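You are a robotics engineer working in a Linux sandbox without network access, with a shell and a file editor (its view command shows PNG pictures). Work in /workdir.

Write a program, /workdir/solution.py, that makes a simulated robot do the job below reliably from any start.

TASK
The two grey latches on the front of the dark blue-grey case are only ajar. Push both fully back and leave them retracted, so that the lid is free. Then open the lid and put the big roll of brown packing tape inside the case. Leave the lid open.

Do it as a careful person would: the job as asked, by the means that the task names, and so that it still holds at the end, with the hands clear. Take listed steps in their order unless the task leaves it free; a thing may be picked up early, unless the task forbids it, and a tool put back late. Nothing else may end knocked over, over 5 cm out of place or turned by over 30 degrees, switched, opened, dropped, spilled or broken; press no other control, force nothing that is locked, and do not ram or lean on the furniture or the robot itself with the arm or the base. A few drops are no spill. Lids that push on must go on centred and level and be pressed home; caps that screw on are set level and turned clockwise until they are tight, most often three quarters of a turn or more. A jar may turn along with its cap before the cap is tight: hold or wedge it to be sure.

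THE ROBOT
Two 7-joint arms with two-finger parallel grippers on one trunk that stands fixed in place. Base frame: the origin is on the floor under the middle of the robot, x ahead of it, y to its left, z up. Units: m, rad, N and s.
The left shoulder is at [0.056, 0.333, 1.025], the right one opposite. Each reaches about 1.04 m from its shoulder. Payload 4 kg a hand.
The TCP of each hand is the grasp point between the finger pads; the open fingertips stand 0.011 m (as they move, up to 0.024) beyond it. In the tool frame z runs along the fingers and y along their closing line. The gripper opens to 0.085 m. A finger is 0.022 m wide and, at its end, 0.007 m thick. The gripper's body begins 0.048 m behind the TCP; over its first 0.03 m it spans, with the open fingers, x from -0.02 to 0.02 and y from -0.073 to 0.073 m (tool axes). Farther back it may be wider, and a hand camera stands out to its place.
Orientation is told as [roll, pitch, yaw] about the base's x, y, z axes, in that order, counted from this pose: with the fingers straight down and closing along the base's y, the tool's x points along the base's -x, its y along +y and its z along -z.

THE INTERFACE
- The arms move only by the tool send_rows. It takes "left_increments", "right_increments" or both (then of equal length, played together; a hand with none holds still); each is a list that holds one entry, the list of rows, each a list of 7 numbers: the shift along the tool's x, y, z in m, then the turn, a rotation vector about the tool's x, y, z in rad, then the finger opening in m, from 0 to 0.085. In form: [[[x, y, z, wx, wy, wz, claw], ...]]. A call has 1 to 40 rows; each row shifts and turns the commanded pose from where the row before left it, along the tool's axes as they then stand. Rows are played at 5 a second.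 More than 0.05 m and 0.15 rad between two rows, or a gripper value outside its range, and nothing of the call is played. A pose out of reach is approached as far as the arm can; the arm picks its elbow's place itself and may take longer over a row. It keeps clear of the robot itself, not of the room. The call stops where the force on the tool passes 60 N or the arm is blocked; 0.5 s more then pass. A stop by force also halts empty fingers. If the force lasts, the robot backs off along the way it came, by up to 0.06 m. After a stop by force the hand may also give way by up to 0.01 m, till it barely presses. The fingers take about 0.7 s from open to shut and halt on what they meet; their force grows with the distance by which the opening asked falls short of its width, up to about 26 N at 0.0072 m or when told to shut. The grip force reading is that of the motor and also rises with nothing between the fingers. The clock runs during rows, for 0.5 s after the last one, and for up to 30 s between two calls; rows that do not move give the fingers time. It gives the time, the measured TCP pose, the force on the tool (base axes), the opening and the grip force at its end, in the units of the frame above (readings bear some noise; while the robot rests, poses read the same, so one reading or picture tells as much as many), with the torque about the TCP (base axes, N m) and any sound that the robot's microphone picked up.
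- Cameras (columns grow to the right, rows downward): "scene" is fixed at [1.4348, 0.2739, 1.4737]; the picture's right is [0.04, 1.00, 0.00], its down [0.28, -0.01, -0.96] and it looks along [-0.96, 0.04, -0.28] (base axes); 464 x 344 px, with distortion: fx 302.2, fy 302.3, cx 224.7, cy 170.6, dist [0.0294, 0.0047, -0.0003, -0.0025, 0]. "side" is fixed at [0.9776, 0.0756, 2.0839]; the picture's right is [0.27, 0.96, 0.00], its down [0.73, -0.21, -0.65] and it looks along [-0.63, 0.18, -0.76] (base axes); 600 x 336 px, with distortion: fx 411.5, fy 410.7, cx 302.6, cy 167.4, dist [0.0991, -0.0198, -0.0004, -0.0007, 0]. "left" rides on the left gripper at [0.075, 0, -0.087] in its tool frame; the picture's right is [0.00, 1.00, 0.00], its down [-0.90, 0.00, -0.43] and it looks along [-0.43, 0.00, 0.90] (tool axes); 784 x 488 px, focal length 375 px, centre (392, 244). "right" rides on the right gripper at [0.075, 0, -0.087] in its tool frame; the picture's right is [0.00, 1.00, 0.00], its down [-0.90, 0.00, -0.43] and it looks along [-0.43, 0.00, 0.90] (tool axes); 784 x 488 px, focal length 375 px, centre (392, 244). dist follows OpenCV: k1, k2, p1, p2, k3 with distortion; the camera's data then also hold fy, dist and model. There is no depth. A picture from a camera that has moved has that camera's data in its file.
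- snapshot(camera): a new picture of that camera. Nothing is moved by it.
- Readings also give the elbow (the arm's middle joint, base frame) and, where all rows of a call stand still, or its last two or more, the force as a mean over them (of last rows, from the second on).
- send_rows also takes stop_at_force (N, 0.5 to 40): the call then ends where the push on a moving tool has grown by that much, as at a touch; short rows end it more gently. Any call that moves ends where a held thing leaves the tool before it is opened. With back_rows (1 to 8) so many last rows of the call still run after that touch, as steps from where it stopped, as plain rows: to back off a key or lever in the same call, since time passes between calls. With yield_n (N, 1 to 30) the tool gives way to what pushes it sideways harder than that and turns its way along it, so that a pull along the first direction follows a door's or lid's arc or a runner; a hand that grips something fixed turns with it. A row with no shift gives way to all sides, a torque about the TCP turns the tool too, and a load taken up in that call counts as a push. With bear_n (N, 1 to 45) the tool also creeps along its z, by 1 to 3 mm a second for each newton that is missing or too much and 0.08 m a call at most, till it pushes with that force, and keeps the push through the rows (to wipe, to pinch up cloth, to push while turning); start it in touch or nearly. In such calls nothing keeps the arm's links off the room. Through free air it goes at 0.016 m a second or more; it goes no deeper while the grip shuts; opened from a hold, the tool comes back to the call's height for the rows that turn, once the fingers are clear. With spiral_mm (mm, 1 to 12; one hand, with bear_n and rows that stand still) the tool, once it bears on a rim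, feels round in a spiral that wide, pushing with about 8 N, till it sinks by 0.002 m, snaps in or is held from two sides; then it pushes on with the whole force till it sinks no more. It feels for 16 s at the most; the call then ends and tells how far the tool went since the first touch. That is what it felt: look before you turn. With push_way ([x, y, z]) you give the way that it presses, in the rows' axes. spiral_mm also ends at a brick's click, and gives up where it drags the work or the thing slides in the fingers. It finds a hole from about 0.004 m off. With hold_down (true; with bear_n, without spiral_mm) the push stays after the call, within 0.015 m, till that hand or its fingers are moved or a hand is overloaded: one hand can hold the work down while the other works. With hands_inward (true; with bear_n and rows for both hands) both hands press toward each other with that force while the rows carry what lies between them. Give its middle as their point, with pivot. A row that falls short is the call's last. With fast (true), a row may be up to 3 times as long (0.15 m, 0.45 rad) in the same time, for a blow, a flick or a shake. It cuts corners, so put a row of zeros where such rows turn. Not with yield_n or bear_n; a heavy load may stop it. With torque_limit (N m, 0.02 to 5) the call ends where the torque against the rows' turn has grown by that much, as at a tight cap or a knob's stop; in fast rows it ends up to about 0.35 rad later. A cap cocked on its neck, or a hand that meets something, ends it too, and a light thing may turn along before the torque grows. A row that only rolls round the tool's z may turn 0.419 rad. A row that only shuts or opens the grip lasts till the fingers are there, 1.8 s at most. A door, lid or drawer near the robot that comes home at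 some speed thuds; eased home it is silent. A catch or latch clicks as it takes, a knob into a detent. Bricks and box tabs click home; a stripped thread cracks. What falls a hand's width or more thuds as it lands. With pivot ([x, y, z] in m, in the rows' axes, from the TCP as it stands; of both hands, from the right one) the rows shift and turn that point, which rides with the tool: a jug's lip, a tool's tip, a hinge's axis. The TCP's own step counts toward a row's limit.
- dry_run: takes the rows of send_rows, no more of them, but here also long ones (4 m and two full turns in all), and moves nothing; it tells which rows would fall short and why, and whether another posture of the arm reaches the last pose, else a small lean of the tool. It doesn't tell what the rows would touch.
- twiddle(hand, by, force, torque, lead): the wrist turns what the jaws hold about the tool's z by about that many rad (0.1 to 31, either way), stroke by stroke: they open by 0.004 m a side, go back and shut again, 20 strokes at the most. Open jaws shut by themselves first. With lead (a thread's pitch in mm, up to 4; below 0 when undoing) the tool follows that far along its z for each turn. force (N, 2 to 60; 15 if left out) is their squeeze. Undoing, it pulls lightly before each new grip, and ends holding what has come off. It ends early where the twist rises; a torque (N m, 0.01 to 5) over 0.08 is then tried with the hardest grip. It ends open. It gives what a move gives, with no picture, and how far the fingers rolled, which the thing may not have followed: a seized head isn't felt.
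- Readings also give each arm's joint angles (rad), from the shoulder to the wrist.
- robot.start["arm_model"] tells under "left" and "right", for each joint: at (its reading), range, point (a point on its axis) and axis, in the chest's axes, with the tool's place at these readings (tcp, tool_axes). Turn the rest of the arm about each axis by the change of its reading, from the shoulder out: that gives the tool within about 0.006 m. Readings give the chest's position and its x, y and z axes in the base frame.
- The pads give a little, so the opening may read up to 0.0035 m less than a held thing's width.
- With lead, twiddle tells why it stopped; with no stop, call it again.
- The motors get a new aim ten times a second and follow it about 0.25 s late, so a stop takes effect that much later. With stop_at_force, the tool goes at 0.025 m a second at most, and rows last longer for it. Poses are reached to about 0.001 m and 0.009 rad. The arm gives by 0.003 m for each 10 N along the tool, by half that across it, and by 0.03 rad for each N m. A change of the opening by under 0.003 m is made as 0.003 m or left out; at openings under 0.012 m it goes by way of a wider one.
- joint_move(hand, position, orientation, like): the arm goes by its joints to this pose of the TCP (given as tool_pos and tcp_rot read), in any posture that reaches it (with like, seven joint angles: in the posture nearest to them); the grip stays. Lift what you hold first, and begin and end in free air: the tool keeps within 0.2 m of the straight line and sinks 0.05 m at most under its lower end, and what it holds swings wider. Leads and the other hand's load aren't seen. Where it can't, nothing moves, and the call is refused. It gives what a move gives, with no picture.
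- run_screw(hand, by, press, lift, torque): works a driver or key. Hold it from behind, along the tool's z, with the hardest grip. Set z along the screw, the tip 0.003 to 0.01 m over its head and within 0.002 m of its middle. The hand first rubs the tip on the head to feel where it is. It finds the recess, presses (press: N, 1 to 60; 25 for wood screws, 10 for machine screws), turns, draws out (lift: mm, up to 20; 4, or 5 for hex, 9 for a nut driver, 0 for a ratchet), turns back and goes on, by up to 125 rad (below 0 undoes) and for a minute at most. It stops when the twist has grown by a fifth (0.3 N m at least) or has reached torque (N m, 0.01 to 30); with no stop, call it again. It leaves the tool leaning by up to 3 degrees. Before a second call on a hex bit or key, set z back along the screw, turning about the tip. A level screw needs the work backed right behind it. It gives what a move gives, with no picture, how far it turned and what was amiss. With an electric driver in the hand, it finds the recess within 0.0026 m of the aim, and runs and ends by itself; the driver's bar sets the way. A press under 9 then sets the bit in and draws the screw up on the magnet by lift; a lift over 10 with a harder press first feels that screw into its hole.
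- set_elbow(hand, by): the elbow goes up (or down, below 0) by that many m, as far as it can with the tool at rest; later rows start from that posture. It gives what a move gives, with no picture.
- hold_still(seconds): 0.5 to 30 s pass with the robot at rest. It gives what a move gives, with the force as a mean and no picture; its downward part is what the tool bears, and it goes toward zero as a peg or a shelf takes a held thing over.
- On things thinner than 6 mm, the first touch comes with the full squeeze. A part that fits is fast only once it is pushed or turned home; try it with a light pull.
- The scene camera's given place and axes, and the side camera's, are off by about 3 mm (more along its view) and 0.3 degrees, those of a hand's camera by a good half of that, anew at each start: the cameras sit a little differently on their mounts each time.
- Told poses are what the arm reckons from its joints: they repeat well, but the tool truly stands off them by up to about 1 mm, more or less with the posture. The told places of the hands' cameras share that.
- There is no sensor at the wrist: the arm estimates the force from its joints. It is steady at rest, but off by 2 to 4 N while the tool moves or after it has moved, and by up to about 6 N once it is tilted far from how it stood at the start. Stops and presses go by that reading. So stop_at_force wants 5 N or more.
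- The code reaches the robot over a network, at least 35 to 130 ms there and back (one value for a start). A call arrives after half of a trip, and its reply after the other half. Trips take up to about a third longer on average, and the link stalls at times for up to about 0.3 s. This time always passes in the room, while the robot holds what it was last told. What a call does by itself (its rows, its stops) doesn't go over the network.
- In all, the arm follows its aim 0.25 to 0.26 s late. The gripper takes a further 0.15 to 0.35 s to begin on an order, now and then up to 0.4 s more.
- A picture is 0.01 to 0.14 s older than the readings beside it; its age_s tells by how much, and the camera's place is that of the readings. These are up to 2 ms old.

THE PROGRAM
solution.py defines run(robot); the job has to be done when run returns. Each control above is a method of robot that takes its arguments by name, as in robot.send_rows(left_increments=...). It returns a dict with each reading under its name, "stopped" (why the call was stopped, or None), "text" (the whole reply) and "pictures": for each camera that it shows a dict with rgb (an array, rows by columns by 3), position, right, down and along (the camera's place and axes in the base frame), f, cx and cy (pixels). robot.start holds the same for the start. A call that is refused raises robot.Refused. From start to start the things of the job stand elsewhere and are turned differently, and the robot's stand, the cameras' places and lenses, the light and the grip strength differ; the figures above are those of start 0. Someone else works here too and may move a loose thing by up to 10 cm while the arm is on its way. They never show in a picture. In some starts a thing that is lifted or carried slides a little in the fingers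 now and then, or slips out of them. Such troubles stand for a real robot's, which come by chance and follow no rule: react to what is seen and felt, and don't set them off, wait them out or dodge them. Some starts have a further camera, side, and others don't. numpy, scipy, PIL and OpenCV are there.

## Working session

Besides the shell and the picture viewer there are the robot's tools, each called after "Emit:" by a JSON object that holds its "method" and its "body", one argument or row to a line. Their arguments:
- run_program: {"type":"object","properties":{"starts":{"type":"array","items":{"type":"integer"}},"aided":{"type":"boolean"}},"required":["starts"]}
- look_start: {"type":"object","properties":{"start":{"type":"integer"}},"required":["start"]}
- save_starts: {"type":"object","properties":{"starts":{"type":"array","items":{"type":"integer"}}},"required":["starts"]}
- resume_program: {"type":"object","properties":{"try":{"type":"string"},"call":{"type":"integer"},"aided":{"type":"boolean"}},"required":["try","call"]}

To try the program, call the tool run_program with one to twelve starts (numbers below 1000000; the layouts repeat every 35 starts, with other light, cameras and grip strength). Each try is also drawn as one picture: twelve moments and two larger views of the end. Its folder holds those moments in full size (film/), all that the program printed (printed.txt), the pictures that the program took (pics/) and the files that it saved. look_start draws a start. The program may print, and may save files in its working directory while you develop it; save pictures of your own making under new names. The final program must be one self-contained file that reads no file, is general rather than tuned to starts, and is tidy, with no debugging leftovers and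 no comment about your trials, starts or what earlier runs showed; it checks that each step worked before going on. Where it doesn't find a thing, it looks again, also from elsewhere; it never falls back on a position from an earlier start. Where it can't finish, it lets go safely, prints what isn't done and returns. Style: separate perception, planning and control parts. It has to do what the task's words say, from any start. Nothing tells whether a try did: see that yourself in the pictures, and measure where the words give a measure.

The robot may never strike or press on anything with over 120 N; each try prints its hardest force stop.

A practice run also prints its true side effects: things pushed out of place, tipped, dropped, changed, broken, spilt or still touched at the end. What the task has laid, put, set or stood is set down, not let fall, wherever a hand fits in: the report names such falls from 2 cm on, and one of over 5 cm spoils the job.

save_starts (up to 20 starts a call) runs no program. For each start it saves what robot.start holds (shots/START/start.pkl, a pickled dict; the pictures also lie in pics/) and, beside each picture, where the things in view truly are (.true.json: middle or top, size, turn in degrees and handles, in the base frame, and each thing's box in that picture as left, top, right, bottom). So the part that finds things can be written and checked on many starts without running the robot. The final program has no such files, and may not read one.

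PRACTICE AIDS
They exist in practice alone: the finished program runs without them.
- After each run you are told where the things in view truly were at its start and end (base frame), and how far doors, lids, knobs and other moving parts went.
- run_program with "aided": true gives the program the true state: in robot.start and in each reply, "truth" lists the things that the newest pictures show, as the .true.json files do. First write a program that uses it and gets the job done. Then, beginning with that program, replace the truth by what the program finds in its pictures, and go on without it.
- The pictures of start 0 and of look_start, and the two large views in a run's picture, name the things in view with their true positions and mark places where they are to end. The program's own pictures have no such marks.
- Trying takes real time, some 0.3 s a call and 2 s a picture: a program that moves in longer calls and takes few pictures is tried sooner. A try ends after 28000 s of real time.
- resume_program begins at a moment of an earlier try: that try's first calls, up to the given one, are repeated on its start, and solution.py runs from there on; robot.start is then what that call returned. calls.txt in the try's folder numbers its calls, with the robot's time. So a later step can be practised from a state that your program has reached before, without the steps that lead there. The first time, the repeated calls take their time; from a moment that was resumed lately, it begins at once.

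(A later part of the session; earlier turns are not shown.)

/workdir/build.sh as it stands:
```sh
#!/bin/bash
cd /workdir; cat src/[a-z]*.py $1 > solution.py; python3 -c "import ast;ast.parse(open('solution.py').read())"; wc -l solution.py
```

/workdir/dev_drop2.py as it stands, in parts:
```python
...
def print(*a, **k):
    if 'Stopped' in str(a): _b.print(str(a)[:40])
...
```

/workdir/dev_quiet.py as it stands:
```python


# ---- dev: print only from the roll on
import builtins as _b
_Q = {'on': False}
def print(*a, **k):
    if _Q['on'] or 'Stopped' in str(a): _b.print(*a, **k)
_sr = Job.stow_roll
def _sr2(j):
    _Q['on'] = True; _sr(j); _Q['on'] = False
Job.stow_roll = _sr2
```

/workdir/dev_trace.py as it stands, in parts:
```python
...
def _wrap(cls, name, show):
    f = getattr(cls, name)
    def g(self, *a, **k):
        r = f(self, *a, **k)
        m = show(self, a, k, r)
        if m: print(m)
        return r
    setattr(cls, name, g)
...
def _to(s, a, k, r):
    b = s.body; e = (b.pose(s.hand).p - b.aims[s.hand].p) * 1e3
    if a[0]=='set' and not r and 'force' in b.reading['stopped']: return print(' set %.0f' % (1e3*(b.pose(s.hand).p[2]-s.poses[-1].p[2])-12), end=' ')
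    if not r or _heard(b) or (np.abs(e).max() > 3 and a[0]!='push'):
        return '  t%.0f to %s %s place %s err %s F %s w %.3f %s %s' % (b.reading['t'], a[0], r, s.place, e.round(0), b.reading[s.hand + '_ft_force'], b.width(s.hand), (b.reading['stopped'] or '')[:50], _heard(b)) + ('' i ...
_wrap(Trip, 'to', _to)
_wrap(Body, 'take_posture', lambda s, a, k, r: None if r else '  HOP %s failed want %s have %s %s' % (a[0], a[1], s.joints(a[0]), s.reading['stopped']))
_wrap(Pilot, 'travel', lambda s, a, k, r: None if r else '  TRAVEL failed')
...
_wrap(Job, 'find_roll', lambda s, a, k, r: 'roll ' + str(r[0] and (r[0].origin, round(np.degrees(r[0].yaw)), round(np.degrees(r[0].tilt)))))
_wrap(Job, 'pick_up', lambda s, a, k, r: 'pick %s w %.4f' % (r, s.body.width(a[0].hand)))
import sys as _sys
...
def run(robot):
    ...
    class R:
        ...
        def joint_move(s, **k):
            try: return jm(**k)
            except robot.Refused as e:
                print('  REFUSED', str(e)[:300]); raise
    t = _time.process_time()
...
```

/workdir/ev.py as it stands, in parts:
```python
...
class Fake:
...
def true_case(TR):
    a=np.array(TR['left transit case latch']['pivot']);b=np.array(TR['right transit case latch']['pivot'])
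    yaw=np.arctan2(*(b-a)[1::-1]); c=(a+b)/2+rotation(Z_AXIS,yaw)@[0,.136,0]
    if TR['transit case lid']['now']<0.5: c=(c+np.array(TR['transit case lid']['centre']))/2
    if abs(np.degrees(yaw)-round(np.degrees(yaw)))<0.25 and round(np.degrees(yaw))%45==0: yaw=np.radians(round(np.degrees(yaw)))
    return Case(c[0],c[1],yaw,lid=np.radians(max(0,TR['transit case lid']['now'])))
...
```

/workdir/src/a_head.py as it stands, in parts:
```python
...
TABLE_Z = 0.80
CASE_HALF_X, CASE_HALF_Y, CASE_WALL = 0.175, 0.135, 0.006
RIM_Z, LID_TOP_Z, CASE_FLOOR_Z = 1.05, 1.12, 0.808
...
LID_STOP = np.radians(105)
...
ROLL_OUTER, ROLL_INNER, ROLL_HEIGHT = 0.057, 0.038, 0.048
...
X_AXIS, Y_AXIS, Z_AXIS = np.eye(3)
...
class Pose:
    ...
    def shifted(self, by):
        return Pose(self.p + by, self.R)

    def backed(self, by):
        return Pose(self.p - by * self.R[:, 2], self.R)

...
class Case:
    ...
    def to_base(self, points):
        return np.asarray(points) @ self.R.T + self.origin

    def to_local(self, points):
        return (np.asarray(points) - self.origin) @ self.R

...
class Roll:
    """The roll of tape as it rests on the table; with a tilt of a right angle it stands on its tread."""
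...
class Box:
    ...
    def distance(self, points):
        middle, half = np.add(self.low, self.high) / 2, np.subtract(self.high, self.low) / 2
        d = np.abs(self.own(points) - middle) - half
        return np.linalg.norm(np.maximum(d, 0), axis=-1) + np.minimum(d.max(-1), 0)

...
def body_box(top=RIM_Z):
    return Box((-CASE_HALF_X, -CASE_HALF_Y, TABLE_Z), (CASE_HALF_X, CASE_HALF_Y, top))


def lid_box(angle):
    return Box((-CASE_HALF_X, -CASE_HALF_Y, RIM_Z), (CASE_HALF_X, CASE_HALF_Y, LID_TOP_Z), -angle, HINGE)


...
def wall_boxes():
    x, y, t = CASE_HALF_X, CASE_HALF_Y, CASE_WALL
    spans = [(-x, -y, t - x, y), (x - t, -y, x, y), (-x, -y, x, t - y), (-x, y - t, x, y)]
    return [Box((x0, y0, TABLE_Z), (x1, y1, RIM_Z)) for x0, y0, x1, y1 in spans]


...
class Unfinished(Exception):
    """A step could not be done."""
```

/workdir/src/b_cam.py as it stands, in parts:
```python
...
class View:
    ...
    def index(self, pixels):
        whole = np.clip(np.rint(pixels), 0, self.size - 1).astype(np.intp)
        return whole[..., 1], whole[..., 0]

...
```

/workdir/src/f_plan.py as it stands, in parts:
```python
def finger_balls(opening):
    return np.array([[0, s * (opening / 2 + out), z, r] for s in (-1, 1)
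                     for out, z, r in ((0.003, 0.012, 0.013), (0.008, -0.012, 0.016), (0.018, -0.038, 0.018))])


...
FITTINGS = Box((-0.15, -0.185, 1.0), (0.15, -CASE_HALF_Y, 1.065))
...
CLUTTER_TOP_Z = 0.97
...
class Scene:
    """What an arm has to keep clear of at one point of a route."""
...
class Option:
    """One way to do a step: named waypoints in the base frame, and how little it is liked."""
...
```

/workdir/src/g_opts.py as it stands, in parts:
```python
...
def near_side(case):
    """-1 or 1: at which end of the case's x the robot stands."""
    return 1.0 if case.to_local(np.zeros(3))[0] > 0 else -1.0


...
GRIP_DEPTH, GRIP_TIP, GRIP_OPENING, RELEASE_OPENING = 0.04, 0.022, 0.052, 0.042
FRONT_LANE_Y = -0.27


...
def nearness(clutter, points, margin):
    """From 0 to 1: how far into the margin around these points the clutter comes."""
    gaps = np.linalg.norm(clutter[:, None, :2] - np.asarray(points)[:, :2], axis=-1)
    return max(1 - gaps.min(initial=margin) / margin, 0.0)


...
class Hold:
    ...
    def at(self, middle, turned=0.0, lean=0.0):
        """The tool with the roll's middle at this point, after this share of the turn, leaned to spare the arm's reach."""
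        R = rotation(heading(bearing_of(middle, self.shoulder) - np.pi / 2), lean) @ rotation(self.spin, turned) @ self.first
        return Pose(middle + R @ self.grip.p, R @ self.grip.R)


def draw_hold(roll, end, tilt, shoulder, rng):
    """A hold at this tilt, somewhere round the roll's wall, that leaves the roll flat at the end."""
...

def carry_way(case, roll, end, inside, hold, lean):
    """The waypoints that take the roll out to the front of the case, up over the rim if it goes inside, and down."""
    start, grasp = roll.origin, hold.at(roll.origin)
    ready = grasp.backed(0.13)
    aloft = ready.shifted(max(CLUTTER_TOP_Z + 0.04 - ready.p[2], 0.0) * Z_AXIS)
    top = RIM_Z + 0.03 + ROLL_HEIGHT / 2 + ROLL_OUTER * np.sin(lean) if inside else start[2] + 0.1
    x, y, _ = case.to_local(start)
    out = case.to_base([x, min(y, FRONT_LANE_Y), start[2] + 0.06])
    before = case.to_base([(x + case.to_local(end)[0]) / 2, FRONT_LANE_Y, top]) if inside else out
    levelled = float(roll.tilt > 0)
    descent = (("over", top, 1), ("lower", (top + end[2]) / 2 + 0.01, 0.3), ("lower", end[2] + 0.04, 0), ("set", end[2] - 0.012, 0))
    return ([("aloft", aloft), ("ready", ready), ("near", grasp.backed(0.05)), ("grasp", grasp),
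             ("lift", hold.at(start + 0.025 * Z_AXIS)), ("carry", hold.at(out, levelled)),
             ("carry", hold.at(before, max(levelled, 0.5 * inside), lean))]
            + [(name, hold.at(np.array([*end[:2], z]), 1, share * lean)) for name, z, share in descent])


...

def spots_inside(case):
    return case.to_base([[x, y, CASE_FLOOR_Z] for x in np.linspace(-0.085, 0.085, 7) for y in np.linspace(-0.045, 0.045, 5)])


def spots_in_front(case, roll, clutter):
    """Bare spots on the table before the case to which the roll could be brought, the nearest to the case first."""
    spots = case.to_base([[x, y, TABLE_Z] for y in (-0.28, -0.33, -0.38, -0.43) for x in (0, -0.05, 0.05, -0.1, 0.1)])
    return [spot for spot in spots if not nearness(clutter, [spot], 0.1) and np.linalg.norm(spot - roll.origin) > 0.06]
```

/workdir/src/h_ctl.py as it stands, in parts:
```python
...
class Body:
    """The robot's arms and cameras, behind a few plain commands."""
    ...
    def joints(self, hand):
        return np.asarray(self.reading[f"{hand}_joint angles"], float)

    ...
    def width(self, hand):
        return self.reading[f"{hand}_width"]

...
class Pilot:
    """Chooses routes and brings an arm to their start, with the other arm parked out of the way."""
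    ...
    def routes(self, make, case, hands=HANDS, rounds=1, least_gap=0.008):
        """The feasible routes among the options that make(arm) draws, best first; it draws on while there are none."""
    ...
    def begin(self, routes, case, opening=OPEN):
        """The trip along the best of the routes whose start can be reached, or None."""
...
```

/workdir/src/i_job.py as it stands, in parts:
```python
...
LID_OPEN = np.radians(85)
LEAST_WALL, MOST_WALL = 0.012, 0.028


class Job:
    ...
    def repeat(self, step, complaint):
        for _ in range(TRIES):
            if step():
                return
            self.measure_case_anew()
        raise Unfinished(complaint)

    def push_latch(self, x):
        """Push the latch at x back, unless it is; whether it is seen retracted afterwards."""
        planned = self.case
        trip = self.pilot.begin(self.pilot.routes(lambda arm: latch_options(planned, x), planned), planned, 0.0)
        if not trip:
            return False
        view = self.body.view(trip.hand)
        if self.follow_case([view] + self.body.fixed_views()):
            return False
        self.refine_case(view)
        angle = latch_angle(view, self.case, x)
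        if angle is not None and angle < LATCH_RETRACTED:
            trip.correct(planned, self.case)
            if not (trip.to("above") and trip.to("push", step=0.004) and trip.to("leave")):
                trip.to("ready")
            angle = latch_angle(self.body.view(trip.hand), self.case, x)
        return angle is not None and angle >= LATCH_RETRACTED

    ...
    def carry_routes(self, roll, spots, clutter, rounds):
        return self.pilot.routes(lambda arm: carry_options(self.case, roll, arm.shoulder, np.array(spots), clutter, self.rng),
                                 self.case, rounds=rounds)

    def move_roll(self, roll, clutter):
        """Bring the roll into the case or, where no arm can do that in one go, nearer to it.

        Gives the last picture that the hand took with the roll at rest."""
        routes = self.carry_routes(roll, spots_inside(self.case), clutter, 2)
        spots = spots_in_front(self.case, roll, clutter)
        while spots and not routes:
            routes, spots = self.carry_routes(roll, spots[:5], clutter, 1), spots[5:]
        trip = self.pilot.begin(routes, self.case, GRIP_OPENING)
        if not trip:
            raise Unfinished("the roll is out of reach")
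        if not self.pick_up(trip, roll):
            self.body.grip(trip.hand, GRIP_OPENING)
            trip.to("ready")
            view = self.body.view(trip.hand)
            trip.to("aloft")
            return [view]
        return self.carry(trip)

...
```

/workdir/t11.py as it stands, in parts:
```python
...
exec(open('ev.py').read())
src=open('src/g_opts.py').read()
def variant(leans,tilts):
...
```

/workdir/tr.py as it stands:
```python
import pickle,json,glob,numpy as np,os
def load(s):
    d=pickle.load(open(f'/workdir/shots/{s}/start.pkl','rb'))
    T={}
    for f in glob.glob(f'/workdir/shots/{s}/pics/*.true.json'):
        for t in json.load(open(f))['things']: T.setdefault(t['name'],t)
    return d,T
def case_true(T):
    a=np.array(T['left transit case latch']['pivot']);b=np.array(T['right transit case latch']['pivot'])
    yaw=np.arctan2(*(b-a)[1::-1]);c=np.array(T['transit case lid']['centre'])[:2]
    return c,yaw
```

Emit:
{"method": "run_program", "body": {
  "starts": [4,13,23,29],
  "aided": true
}}

```text
start 4: the program ran to its end; ended at 431 s after 211 calls; force stops 0; side effects: packing tape on the floor; picture: runs/034_start4/film.png
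truly, at the start (base frame, m): left transit case latch middle [0.337, 0.576, 1.035], turned to 25.0 degrees (shut 0.0, open 80.0); right transit case latch middle [0.52, 0.759, 1.035], turned to 25.0 degrees (shut 0.0, open 80.0); transit case lid middle [0.321, 0.775, 1.102], turned to -0.0 degrees (shut 0.0, open 105.0); packing tape roll middle [0.53, 0.546, 0.824], turned 98.0 degrees; transit case middle [0.326, 0.77, 0.925], turned 45.0 degrees
truly, at the end (base frame, m): left transit case latch middle [0.338, 0.572, 1.016], turned to 80.0 degrees (shut 0.0, open 80.0); right transit case latch middle [0.522, 0.755, 1.016], turned to 80.0 degrees (shut 0.0, open 80.0); transit case lid middle [0.164, 0.931, 1.168], turned to 105.0 degrees (shut 0.0, open 105.0); transit case middle [0.325, 0.769, 0.925], turned 45.0 degrees
truly, parts that move: left transit case latch turns from 0 (shut) to 80 (open) degrees: 25 at the start, 25 to 80 on the way, 80 at the end; right transit case latch turns from 0 (shut) to 80 (open) degrees: 25 at the start, 25 to 80 on the way, 80 at the end; transit case lid turns from 0 (shut) to 105 (open) degrees: -0 at the start, -0 to 105 on the way, 105 at the end
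tilt 0 run 0.12 z 0.824; tilt 0 run 0.01 z 0.824; tilt 0 run 0.09 z 0.857; tilt 16 run 2.49 z 0.057; ('Stopped: the roll was not found. Not d

start 13: the program ran to its end; ended at 395 s after 196 calls; force stops 0; side effects: none; picture: runs/034_start13/film.png
truly, at the start (base frame, m): left transit case latch middle [0.595, 0.226, 1.035], turned to 25.0 degrees (shut 0.0, open 80.0); right transit case latch middle [0.855, 0.226, 1.035], turned to 25.0 degrees (shut 0.0, open 80.0); transit case lid middle [0.725, 0.378, 1.102], turned to -0.0 degrees (shut 0.0, open 105.0); packing tape roll middle [0.556, 0.03, 0.824], turned 80.0 degrees; transit case middle [0.725, 0.371, 0.925], turned 0.0 degrees
truly, at the end (base frame, m): left transit case latch middle [0.595, 0.223, 1.016], turned to 80.0 degrees (shut 0.0, open 80.0); right transit case latch middle [0.855, 0.223, 1.016], turned to 80.0 degrees (shut 0.0, open 80.0); transit case lid middle [0.724, 0.6, 1.168], turned to 105.0 degrees (shut 0.0, open 105.0); packing tape roll middle [0.955, 0.215, 0.824], turned 55.0 degrees; transit case middle [0.725, 0.372, 0.925], turned 0.0 degrees
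truly, parts that move: left transit case latch turns from 0 (shut) to 80 (open) degrees: 25 at the start, 25 to 80 on the way, 80 at the end; right transit case latch turns from 0 (shut) to 80 (open) degrees: 25 at the start, 25 to 80 on the way, 80 at the end; transit case lid turns from 0 (shut) to 105 (open) degrees: -0 at the start, -0 to 105 on the way, 105 at the end
tilt 24 run 0.16 z 0.824; real slip on the climb -> [ 0.737 -0.024  0.824] from [ 0.6664 -0.0404  0.9675]
tilt 24 run 0.11 z 0.824; tilt 24 run 0.13 z 0.824; tilt 24 run 0.25 z 0.824; ('Stopped: the roll is out of reach. Not

start 23: the program ran to its end; ended at 365 s after 169 calls; force stops 0; side effects: none; picture: runs/034_start23/film.png
truly, at the start (base frame, m): left transit case latch middle [0.468, 0.492, 1.035], turned to 25.0 degrees (shut 0.0, open 80.0); right transit case latch middle [0.647, 0.68, 1.035], turned to 25.0 degrees (shut 0.0, open 80.0); transit case lid middle [0.448, 0.691, 1.102], turned to -0.0 degrees (shut 0.0, open 105.0); packing tape roll middle [0.684, 0.095, 0.824], turned -174.0 degrees; transit case middle [0.452, 0.686, 0.925], turned 46.0 degrees; parts carton middle [0.147, 0.885, 0.862], turned 135.0 degrees; parts bin middle [0.071, 0.919, 0.9], turned 135.0 degrees; parts carton middle [0.092, 0.94, 0.874], turned 136.0 degrees; parts carton middle [0.037, 0.996, 0.88], turned 136.0 degrees
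truly, at the end (base frame, m): left transit case latch middle [0.471, 0.49, 1.016], turned to 80.0 degrees (shut 0.0, open 80.0); right transit case latch middle [0.65, 0.678, 1.016], turned to 80.0 degrees (shut 0.0, open 80.0); transit case lid middle [0.287, 0.843, 1.168], turned to 105.0 degrees (shut 0.0, open 105.0); packing tape roll middle [1.068, 0.298, 0.824], turned -73.0 degrees; transit case middle [0.452, 0.686, 0.925], turned 46.0 degrees
truly, parts that move: left transit case latch turns from 0 (shut) to 80 (open) degrees: 25 at the start, 25 to 80 on the way, 80 at the end; right transit case latch turns from 0 (shut) to 80 (open) degrees: 25 at the start, 25 to 80 on the way, 80 at the end; transit case lid turns from 0 (shut) to 105 (open) degrees: -0 at the start, -0 to 105 on the way, 105 at the end
tilt 0 run 0.09 z 0.824; tilt 0 run 0.07 z 0.824; tilt 0 run 0.01 z 0.857; tilt 16 run 0.47 z 0.824; ('Stopped: the roll is out of reach. Not

start 29: the program ran to its end; ended at 507 s after 264 calls; force stops 0; side effects: packing tape on the floor; picture: runs/034_start29/film.png
truly, at the start (base frame, m): left transit case latch middle [0.495, 0.232, 1.035], turned to 25.0 degrees (shut 0.0, open 80.0); right transit case latch middle [0.755, 0.232, 1.035], turned to 25.0 degrees (shut 0.0, open 80.0); transit case lid middle [0.625, 0.384, 1.102], turned to -0.0 degrees (shut 0.0, open 105.0); packing tape roll middle [0.573, -0.159, 0.824], turned 151.0 degrees; transit case middle [0.625, 0.377, 0.925], turned 0.0 degrees
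truly, at the end (base frame, m): left transit case latch middle [0.496, 0.229, 1.016], turned to 80.0 degrees (shut 0.0, open 80.0); right transit case latch middle [0.756, 0.23, 1.016], turned to 80.0 degrees (shut 0.0, open 80.0); transit case lid middle [0.624, 0.606, 1.168], turned to 105.0 degrees (shut 0.0, open 105.0); packing tape roll middle [-0.339, -0.999, 0.024], turned -154.0 degrees; transit case middle [0.625, 0.378, 0.925], turned 0.0 degrees
truly, parts that move: left transit case latch turns from 0 (shut) to 80 (open) degrees: 25 at the start, 25 to 80 on the way, 80 at the end; right transit case latch turns from 0 (shut) to 80 (open) degrees: 25 at the start, 25 to 80 on the way, 80 at the end; transit case lid turns from 0 (shut) to 105 (open) degrees: -0 at the start, -0 to 105 on the way, 105 at the end
tilt 16 run 0.06 z 0.824; tilt 24 run 0.06 z 0.824; real slip on the climb -> [0.707 0.143 0.824] from [0.7095 0.0687 0.9283]
real slip on the climb -> [0.705 0.125 0.824] from [0.6721 0.0682 1.011 ]
real slip on the climb -> [0.74  0.105 0.824] from [0.6216 0.0785 1.0633]
tilt 16 run 0.32 z 0.824; tilt 24 run 0.31 z 0.824; tilt 16 run 0.37 z 0.824; tilt 24 run 1.48 z 0.024; ('Stopped: the roll was not found. Not d
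```

```bash
cd /workdir && python3 - <<'E'
p='src/g_opts.py'; s=open(p).read()
a=s.index('def carry_way('); b=s.index('def spots_inside(')
new='''def pick_way(roll, hold):
    """The waypoints that bring the fingers round the roll's wall and lift it off the table."""
    grasp = hold.at(roll.origin)
    ready = grasp.backed(0.13)
    aloft = ready.shifted(max(CLUTTER_TOP_Z + 0.04 - ready.p[2], 0.0) * Z_AXIS)
    return [("aloft", aloft), ("ready", ready), ("near", grasp.backed(0.05)), ("grasp", grasp),
            ("lift", hold.at(roll.origin + 0.025 * Z_AXIS))]


def carry_way(case, roll, hold, entry, end, lean):
    """The waypoints that take the roll low along the front of the case, up and across to the entry, and down to the end."""
    x, y, z = case.to_local(roll.origin + 0.05 * Z_AXIS)
    out = case.to_base([x, min(y, FRONT_LANE_Y), z])
    below, before = (case.to_base([case.to_local(entry)[0], FRONT_LANE_Y, height]) for height in (z, entry[2]))
    if entry[2] < RIM_Z:
        below = before = out
    descent = (("over", entry, lean), ("lower", (entry + end) / 2 + 0.01 * Z_AXIS, 0.3 * lean),
               ("lower", end + 0.04 * Z_AXIS, 0.0), ("set", end - 0.012 * Z_AXIS, 0.0))
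    return ([("carry", hold.at(out, float(roll.tilt > 0))), ("carry", hold.at(below, 1.0)), ("carry", hold.at(before, 1.0, lean))]
            + [(name, hold.at(middle, 1.0, leaned)) for name, middle, leaned in descent])


def draw_entry(case, end, lean, shoulder, rng):
    """A point just above the rim from which the roll can go down to the end, drawn toward the shoulder."""
    nearest = np.clip(case.to_local(shoulder)[:2], -ROOM_INSIDE, ROOM_INSIDE)
    x, y = case.to_local(end)[:2] + (nearest - case.to_local(end)[:2]) * np.minimum(rng.uniform(0, 1.5, 2), 1)
    return case.to_base([x, y, RIM_Z + 0.03 + ROLL_HEIGHT / 2 + ROLL_OUTER * np.sin(lean)])


def carry_options(case, roll, shoulder, spots, clutter, rng, count=400):
    """Pinch the roll by its wall, carry it as level as the arm's reach allows, and set it down flat on one of the spots."""
    clutter = clutter[np.linalg.norm(clutter - roll.origin, axis=1) < 0.2]
    options = []
    for spot in spots[rng.integers(len(spots), size=count)]:
        end = spot + ROLL_HEIGHT / 2 * Z_AXIS
        inside = body_box().distance(case.to_local(end)) < 0
        tilt = np.radians(rng.choice((0, 0, 8, 16, 24) if inside else np.arange(0, 60, 8)))
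        lean = np.radians(rng.choice((0, 0, 0, 10, 20, 30))) * inside
        entry = draw_entry(case, end, lean, shoulder, rng) if inside else end + 0.09 * Z_AXIS
        hold = draw_hold(roll, end, tilt, shoulder, rng)
        grasp = hold.at(roll.origin)
        fingers = grasp.p + finger_balls(GRIP_OPENING)[:, :3] @ grasp.R.T
        if fingers[:, 2].min() < TABLE_Z + 0.01:
            continue
        slant = np.arccos(max(-grasp.R[2, 2], 0.0) - 1e-9)
        camera_beyond = grasp.R[:, 0] @ case.R[:, 0] * -near_side(case)
        cost = (tilt + slant + 4.0 * lean + 0.1 * np.linalg.norm(hold.spin) + 0.25 * max(camera_beyond, 0)
                + 1.5 * np.linalg.norm(case.to_local(end)[:2]) * inside
                + 4.0 * nearness(clutter, fingers[fingers[:, 2] < TABLE_Z + 0.045], 0.035))
        options.append(Option(cost, pick_way(roll, hold) + carry_way(case, roll, hold, entry, end, lean)))
    boxes = wall_boxes() + [lid_box(case.lid), FITTINGS]
    return options, itertools.repeat(Scene(case, boxes, GRIP_OPENING, TABLE_Z, finger_dip=0.04))


'''
s=s[:a]+new+s[b:]
s=s.replace("FRONT_LANE_Y = -0.27\n","FRONT_LANE_Y = -0.26\nROOM_INSIDE = np.array([CASE_HALF_X, CASE_HALF_Y]) - CASE_WALL - ROLL_OUTER - 0.02\n")
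open(p,'w').write(s)
E
cat > t13.py <<'E'
import sys
exec(open('ev.py').read())
def desc(routes):
    if not routes: return '-'.ljust(26)
    r=routes[0]; w=dict(r.option.way); t=np.degrees(np.arccos(min(1,-w['grasp'].R[2,2]))); 
    Rr=w['over'].R@w['grasp'].R.T; l=np.degrees(np.arccos(min(1,Rr[2,2])))
    return ('%s n%d t%.0f l%.0f c%.1f/%.1f'%(r.hand[0],len(routes),t,l,r.cost,r.option.cost)).ljust(26)
rng=np.random.default_rng(0); none=np.zeros((0,3))
for s in map(int,sys.argv[1:]):
    st,T=load(s); body=Body(Fake(st)); P=Pilot(body,rng); case=replace(true_case(T),lid=LID_STOP)
    roll=Roll(*T['packing tape roll']['centre'][:2])
    R=lambda roll,spots,n: P.routes(lambda arm: carry_options(case,roll,arm.shoulder,np.array(spots),none,rng),case,rounds=n)
    t=time.time(); a=R(roll,spots_inside(case),3); out='%.0fs '%(time.time()-t)+desc(a)
    if not a or a[0].cost>2.2:
        c=R(roll,spots_in_front(case,roll,none)[:5],1)
        if c:
            e=c[0].option.way[-1][1]; g=dict(c[0].option.way)['grasp']; mid=e.p+e.R@g.R.T@(roll.origin-g.p)
            out+='stage '+desc(c)+desc(R(Roll(*mid[:2]),spots_inside(case),3))
    print(s,out.rstrip(),flush=True)
E
(python3 t13.py $(seq 0 2 34) > v/t11a.txt 2>&1 & python3 t13.py $(seq 1 2 33) > v/t11b.txt 2>&1; wait); sort -n v/t11a.txt v/t11b.txt
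```

```text
0 10s l n325 t0 l0 c1.1/0.3
1 5s r n40 t16 l0 c2.6/0.8     stage r n471 t0 l0 c0.1/0.0     r n54 t16 l0 c1.7/0.8
2 9s -                         stage r n544 t8 l0 c0.7/0.4     l n136 t16 l0 c1.5/0.8
3 5s r n60 t0 l0 c2.3/0.1      stage r n174 t0 l0 c0.6/0.1     r n125 t16 l0 c1.6/0.8
4 7s l n296 t0 l0 c1.0/0.2
5 5s r n74 t16 l10 c2.1/1.6
6 3s l n44 t24 l0 c2.0/1.2
7 9s l n288 t0 l0 c0.9/0.3
8 8s -                         stage r n410 t24 l0 c1.0/0.9    l n62 t24 l0 c2.3/1.2
9 7s r n191 t0 l10 c1.6/0.8
10 6s l n235 t0 l0 c1.0/0.2
11 4s r n36 t24 l0 c1.7/1.1
12 5s r n106 t0 l0 c2.2/0.2
13 6s l n189 t8 l0 c1.8/0.6
14 8s r n207 t0 l0 c1.3/0.1
15 8s -                         stage r n349 t32 l0 c1.6/1.1    l n96 t24 l0 c1.9/1.2
16 7s r n313 t8 l0 c1.5/0.4
17 6s r n145 t16 l0 c1.6/0.8
18 8s -                         stage r n187 t32 l0 c1.6/1.1    r n10 t16 l10 c3.4/1.6
19 5s r n114 t16 l0 c1.7/0.9
20 7s r n261 t8 l0 c1.4/0.4
21 6s r n252 t8 l0 c1.4/0.6
22 5s r n103 t0 l0 c2.3/0.2     stage r n204 t0 l0 c0.3/0.0     r n195 t16 l0 c1.5/0.8
23 8s l n262 t8 l0 c1.1/0.5
24 4s r n36 t24 l0 c3.0/1.1     stage r n634 t0 l0 c0.1/0.0     r n28 t24 l0 c2.3/1.0
25 5s r n156 t0 l0 c1.6/0.1
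26 8s -                         stage r n66 t56 l0 c2.9/2.1     l n61 t24 l0 c1.7/1.2
27 3s r n8 t24 l20 c3.7/2.6     stage r n545 t0 l0 c0.5/0.0     r n14 t24 l0 c3.2/1.3
28 7s r n208 t24 l0 c1.4/1.1
29 6s l n143 t16 l0 c1.4/0.8
30 6s l n272 t16 l0 c1.5/0.8
31 6s l n124 t16 l0 c1.5/0.9
32 4s r n16 t24 l0 c2.7/0.9     stage r n419 t0 l0 c0.6/0.1     r n21 t24 l0 c2.3/1.2
33 3s l n11 t24 l10 c3.4/1.8    stage r n594 t0 l0 c0.3/0.0     l n163 t24 l0 c1.7/1.2
34 7s r n277 t0 l0 c1.5/0.1
```

```bash
cd /workdir && cat > t14.py <<'E'
exec(open('ev.py').read())
import json
np.set_printoptions(precision=2)
for s in range(35):
    st,T=load(s); case=true_case(T); r=case.to_local(T['packing tape roll']['centre'])
    seen={}
    for k in (s,s+35,s+1015):
        for f in glob.glob(f'shots/{k}/pics/*.true.json'):
            for t in json.load(open(f))['things']: seen[(t['name'],tuple(np.round(t['centre'],2)))]=t
    out=[]
    for (n,_),t in seen.items():
        if 'case' in n or 'packing' in n: continue
        c=case.to_local(t['centre'])
        if c[1]<-0.1 and abs(c[0])<0.5: out.append('%s %s h%.2f'%(n[:12],c[:2],t['size'][2]))
    print(s,r[:2],*out,end=' | ')
E
python3 t14.py
```

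```text
0 [-0.09 -0.5 ] | 1 [ 0.07 -0.5 ] | 2 [ 0.   -0.62] | 3 [-0.18 -0.45] insulating t [ 0.05 -0.35] h0.02 | 4 [-0.01 -0.31] | 5 [ 0.14 -0.25] insulating t [ 0.13 -0.43] h0.02 | 6 [-0.11 -0.53] | 7 [-0.11 -0.52] | 8 [-0.06 -0.55] | 9 [-0.04 -0.45] insulating t [ 0.13 -0.43] h0.02 | 10 [-0.18 -0.3 ] | 11 [-0.03 -0.42] | 12 [-0.08 -0.52] insulating t [ 0.04 -0.42] h0.02 | 13 [-0.17 -0.35] | 14 [-0.05 -0.33] | 15 [ 0.11 -0.4 ] | 16 [ 0.11 -0.3 ] | 17 [ 0.02 -0.25] | 18 [ 0.21 -0.33] | 19 [ 0.11 -0.22] insulating t [ 0.13 -0.43] h0.02 | 20 [-0.03 -0.31] | 21 [ 0.1  -0.26] | 22 [-0.08 -0.52] | 23 [-0.27 -0.58] | 24 [-0.07 -0.39] insulating t [ 0.08 -0.48] h0.02 | 25 [-0.18 -0.27] | 26 [ 0.13 -0.26] | 27 [ 0.   -0.51] | 28 [-0.06 -0.46] | 29 [-0.05 -0.54] | 30 [-0.17 -0.32] | 31 [-0.05 -0.58] | 32 [-0.11 -0.24] | 33 [-0.08 -0.55] | 34 [-0.11 -0.39] | 
```

```bash
cd /workdir && python3 - <<'E'
p='src/g_opts.py'; s=open(p).read()
s=s.replace("x, y, z = case.to_local(roll.origin + 0.05 * Z_AXIS)","x, y, z = case.to_local(roll.origin + 0.06 * Z_AXIS)")
open(p,'w').write(s)
p='src/i_job.py'; s=open(p).read()
old=s[s.index('    def move_roll('):s.index('        if not trip:\n            raise Unfinished("the roll is out of reach")')]
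new='''    def routes_for(self, roll, clutter):
        """Routes that bring the roll into the case or, where no arm can well do that in one go, nearer to it."""
        direct = self.carry_routes(roll, spots_inside(self.case), clutter, 3)
        far = body_box().distance(self.case.to_local(roll.origin)) > 0.22
        if direct and not (far and direct[0].cost > AWKWARD_COST):
            return direct
        spots, nearer = spots_in_front(self.case, roll, clutter), []
        while spots and not nearer:
            nearer, spots = self.carry_routes(roll, spots[:5], clutter, 1), spots[5:]
        return nearer or direct

    def move_roll(self, roll, clutter):
        """Pick the roll up and carry it along the best route. Gives the last picture that the hand took of it at rest."""
        trip = self.pilot.begin(self.routes_for(roll, clutter), self.case, GRIP_OPENING)
'''
s=s.replace(old,new)
s=s.replace("LEAST_WALL, MOST_WALL = 0.012, 0.028\n","LEAST_WALL, MOST_WALL = 0.012, 0.028\nAWKWARD_COST = 2.5\n")
open(p,'w').write(s)
p='dev_trace.py'; s=open(p).read()
s=s.replace("_wrap(Job, 'pick_up', lambda s, a, k, r: 'pick %s w %.4f' % (r, s.body.width(a[0].hand)))",
"_wrap(Job, 'pick_up', lambda s, a, k, r: 'pick %s w %.4f t%.0f l%.0f' % (r, s.body.width(a[0].hand), np.degrees(np.arccos(min(1,-a[0].poses[3].R[2,2]))), np.degrees(np.arccos(min(1,(a[0].poses[8].R@a[0].poses[-1].R.T)[2,2])))))")
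s=s.replace("('' if r or b.reading['stopped'] else b.reading['text'][-400:])","('' if r or b.reading['stopped'] else b.reading['text'][:200])")
s=s.replace("'  HOP %s failed want %s have %s %s' % (a[0], a[1], s.joints(a[0]), s.reading['stopped'])","'  HOP failed %s' % s.reading['stopped']").replace("print('  REFUSED', str(e)[:300])","print('  REFUSED',end='')")
open(p,'w').write(s)
E
./build.sh "dev_trace.py dev_quiet.py"
```

```text
1607 solution.py
```

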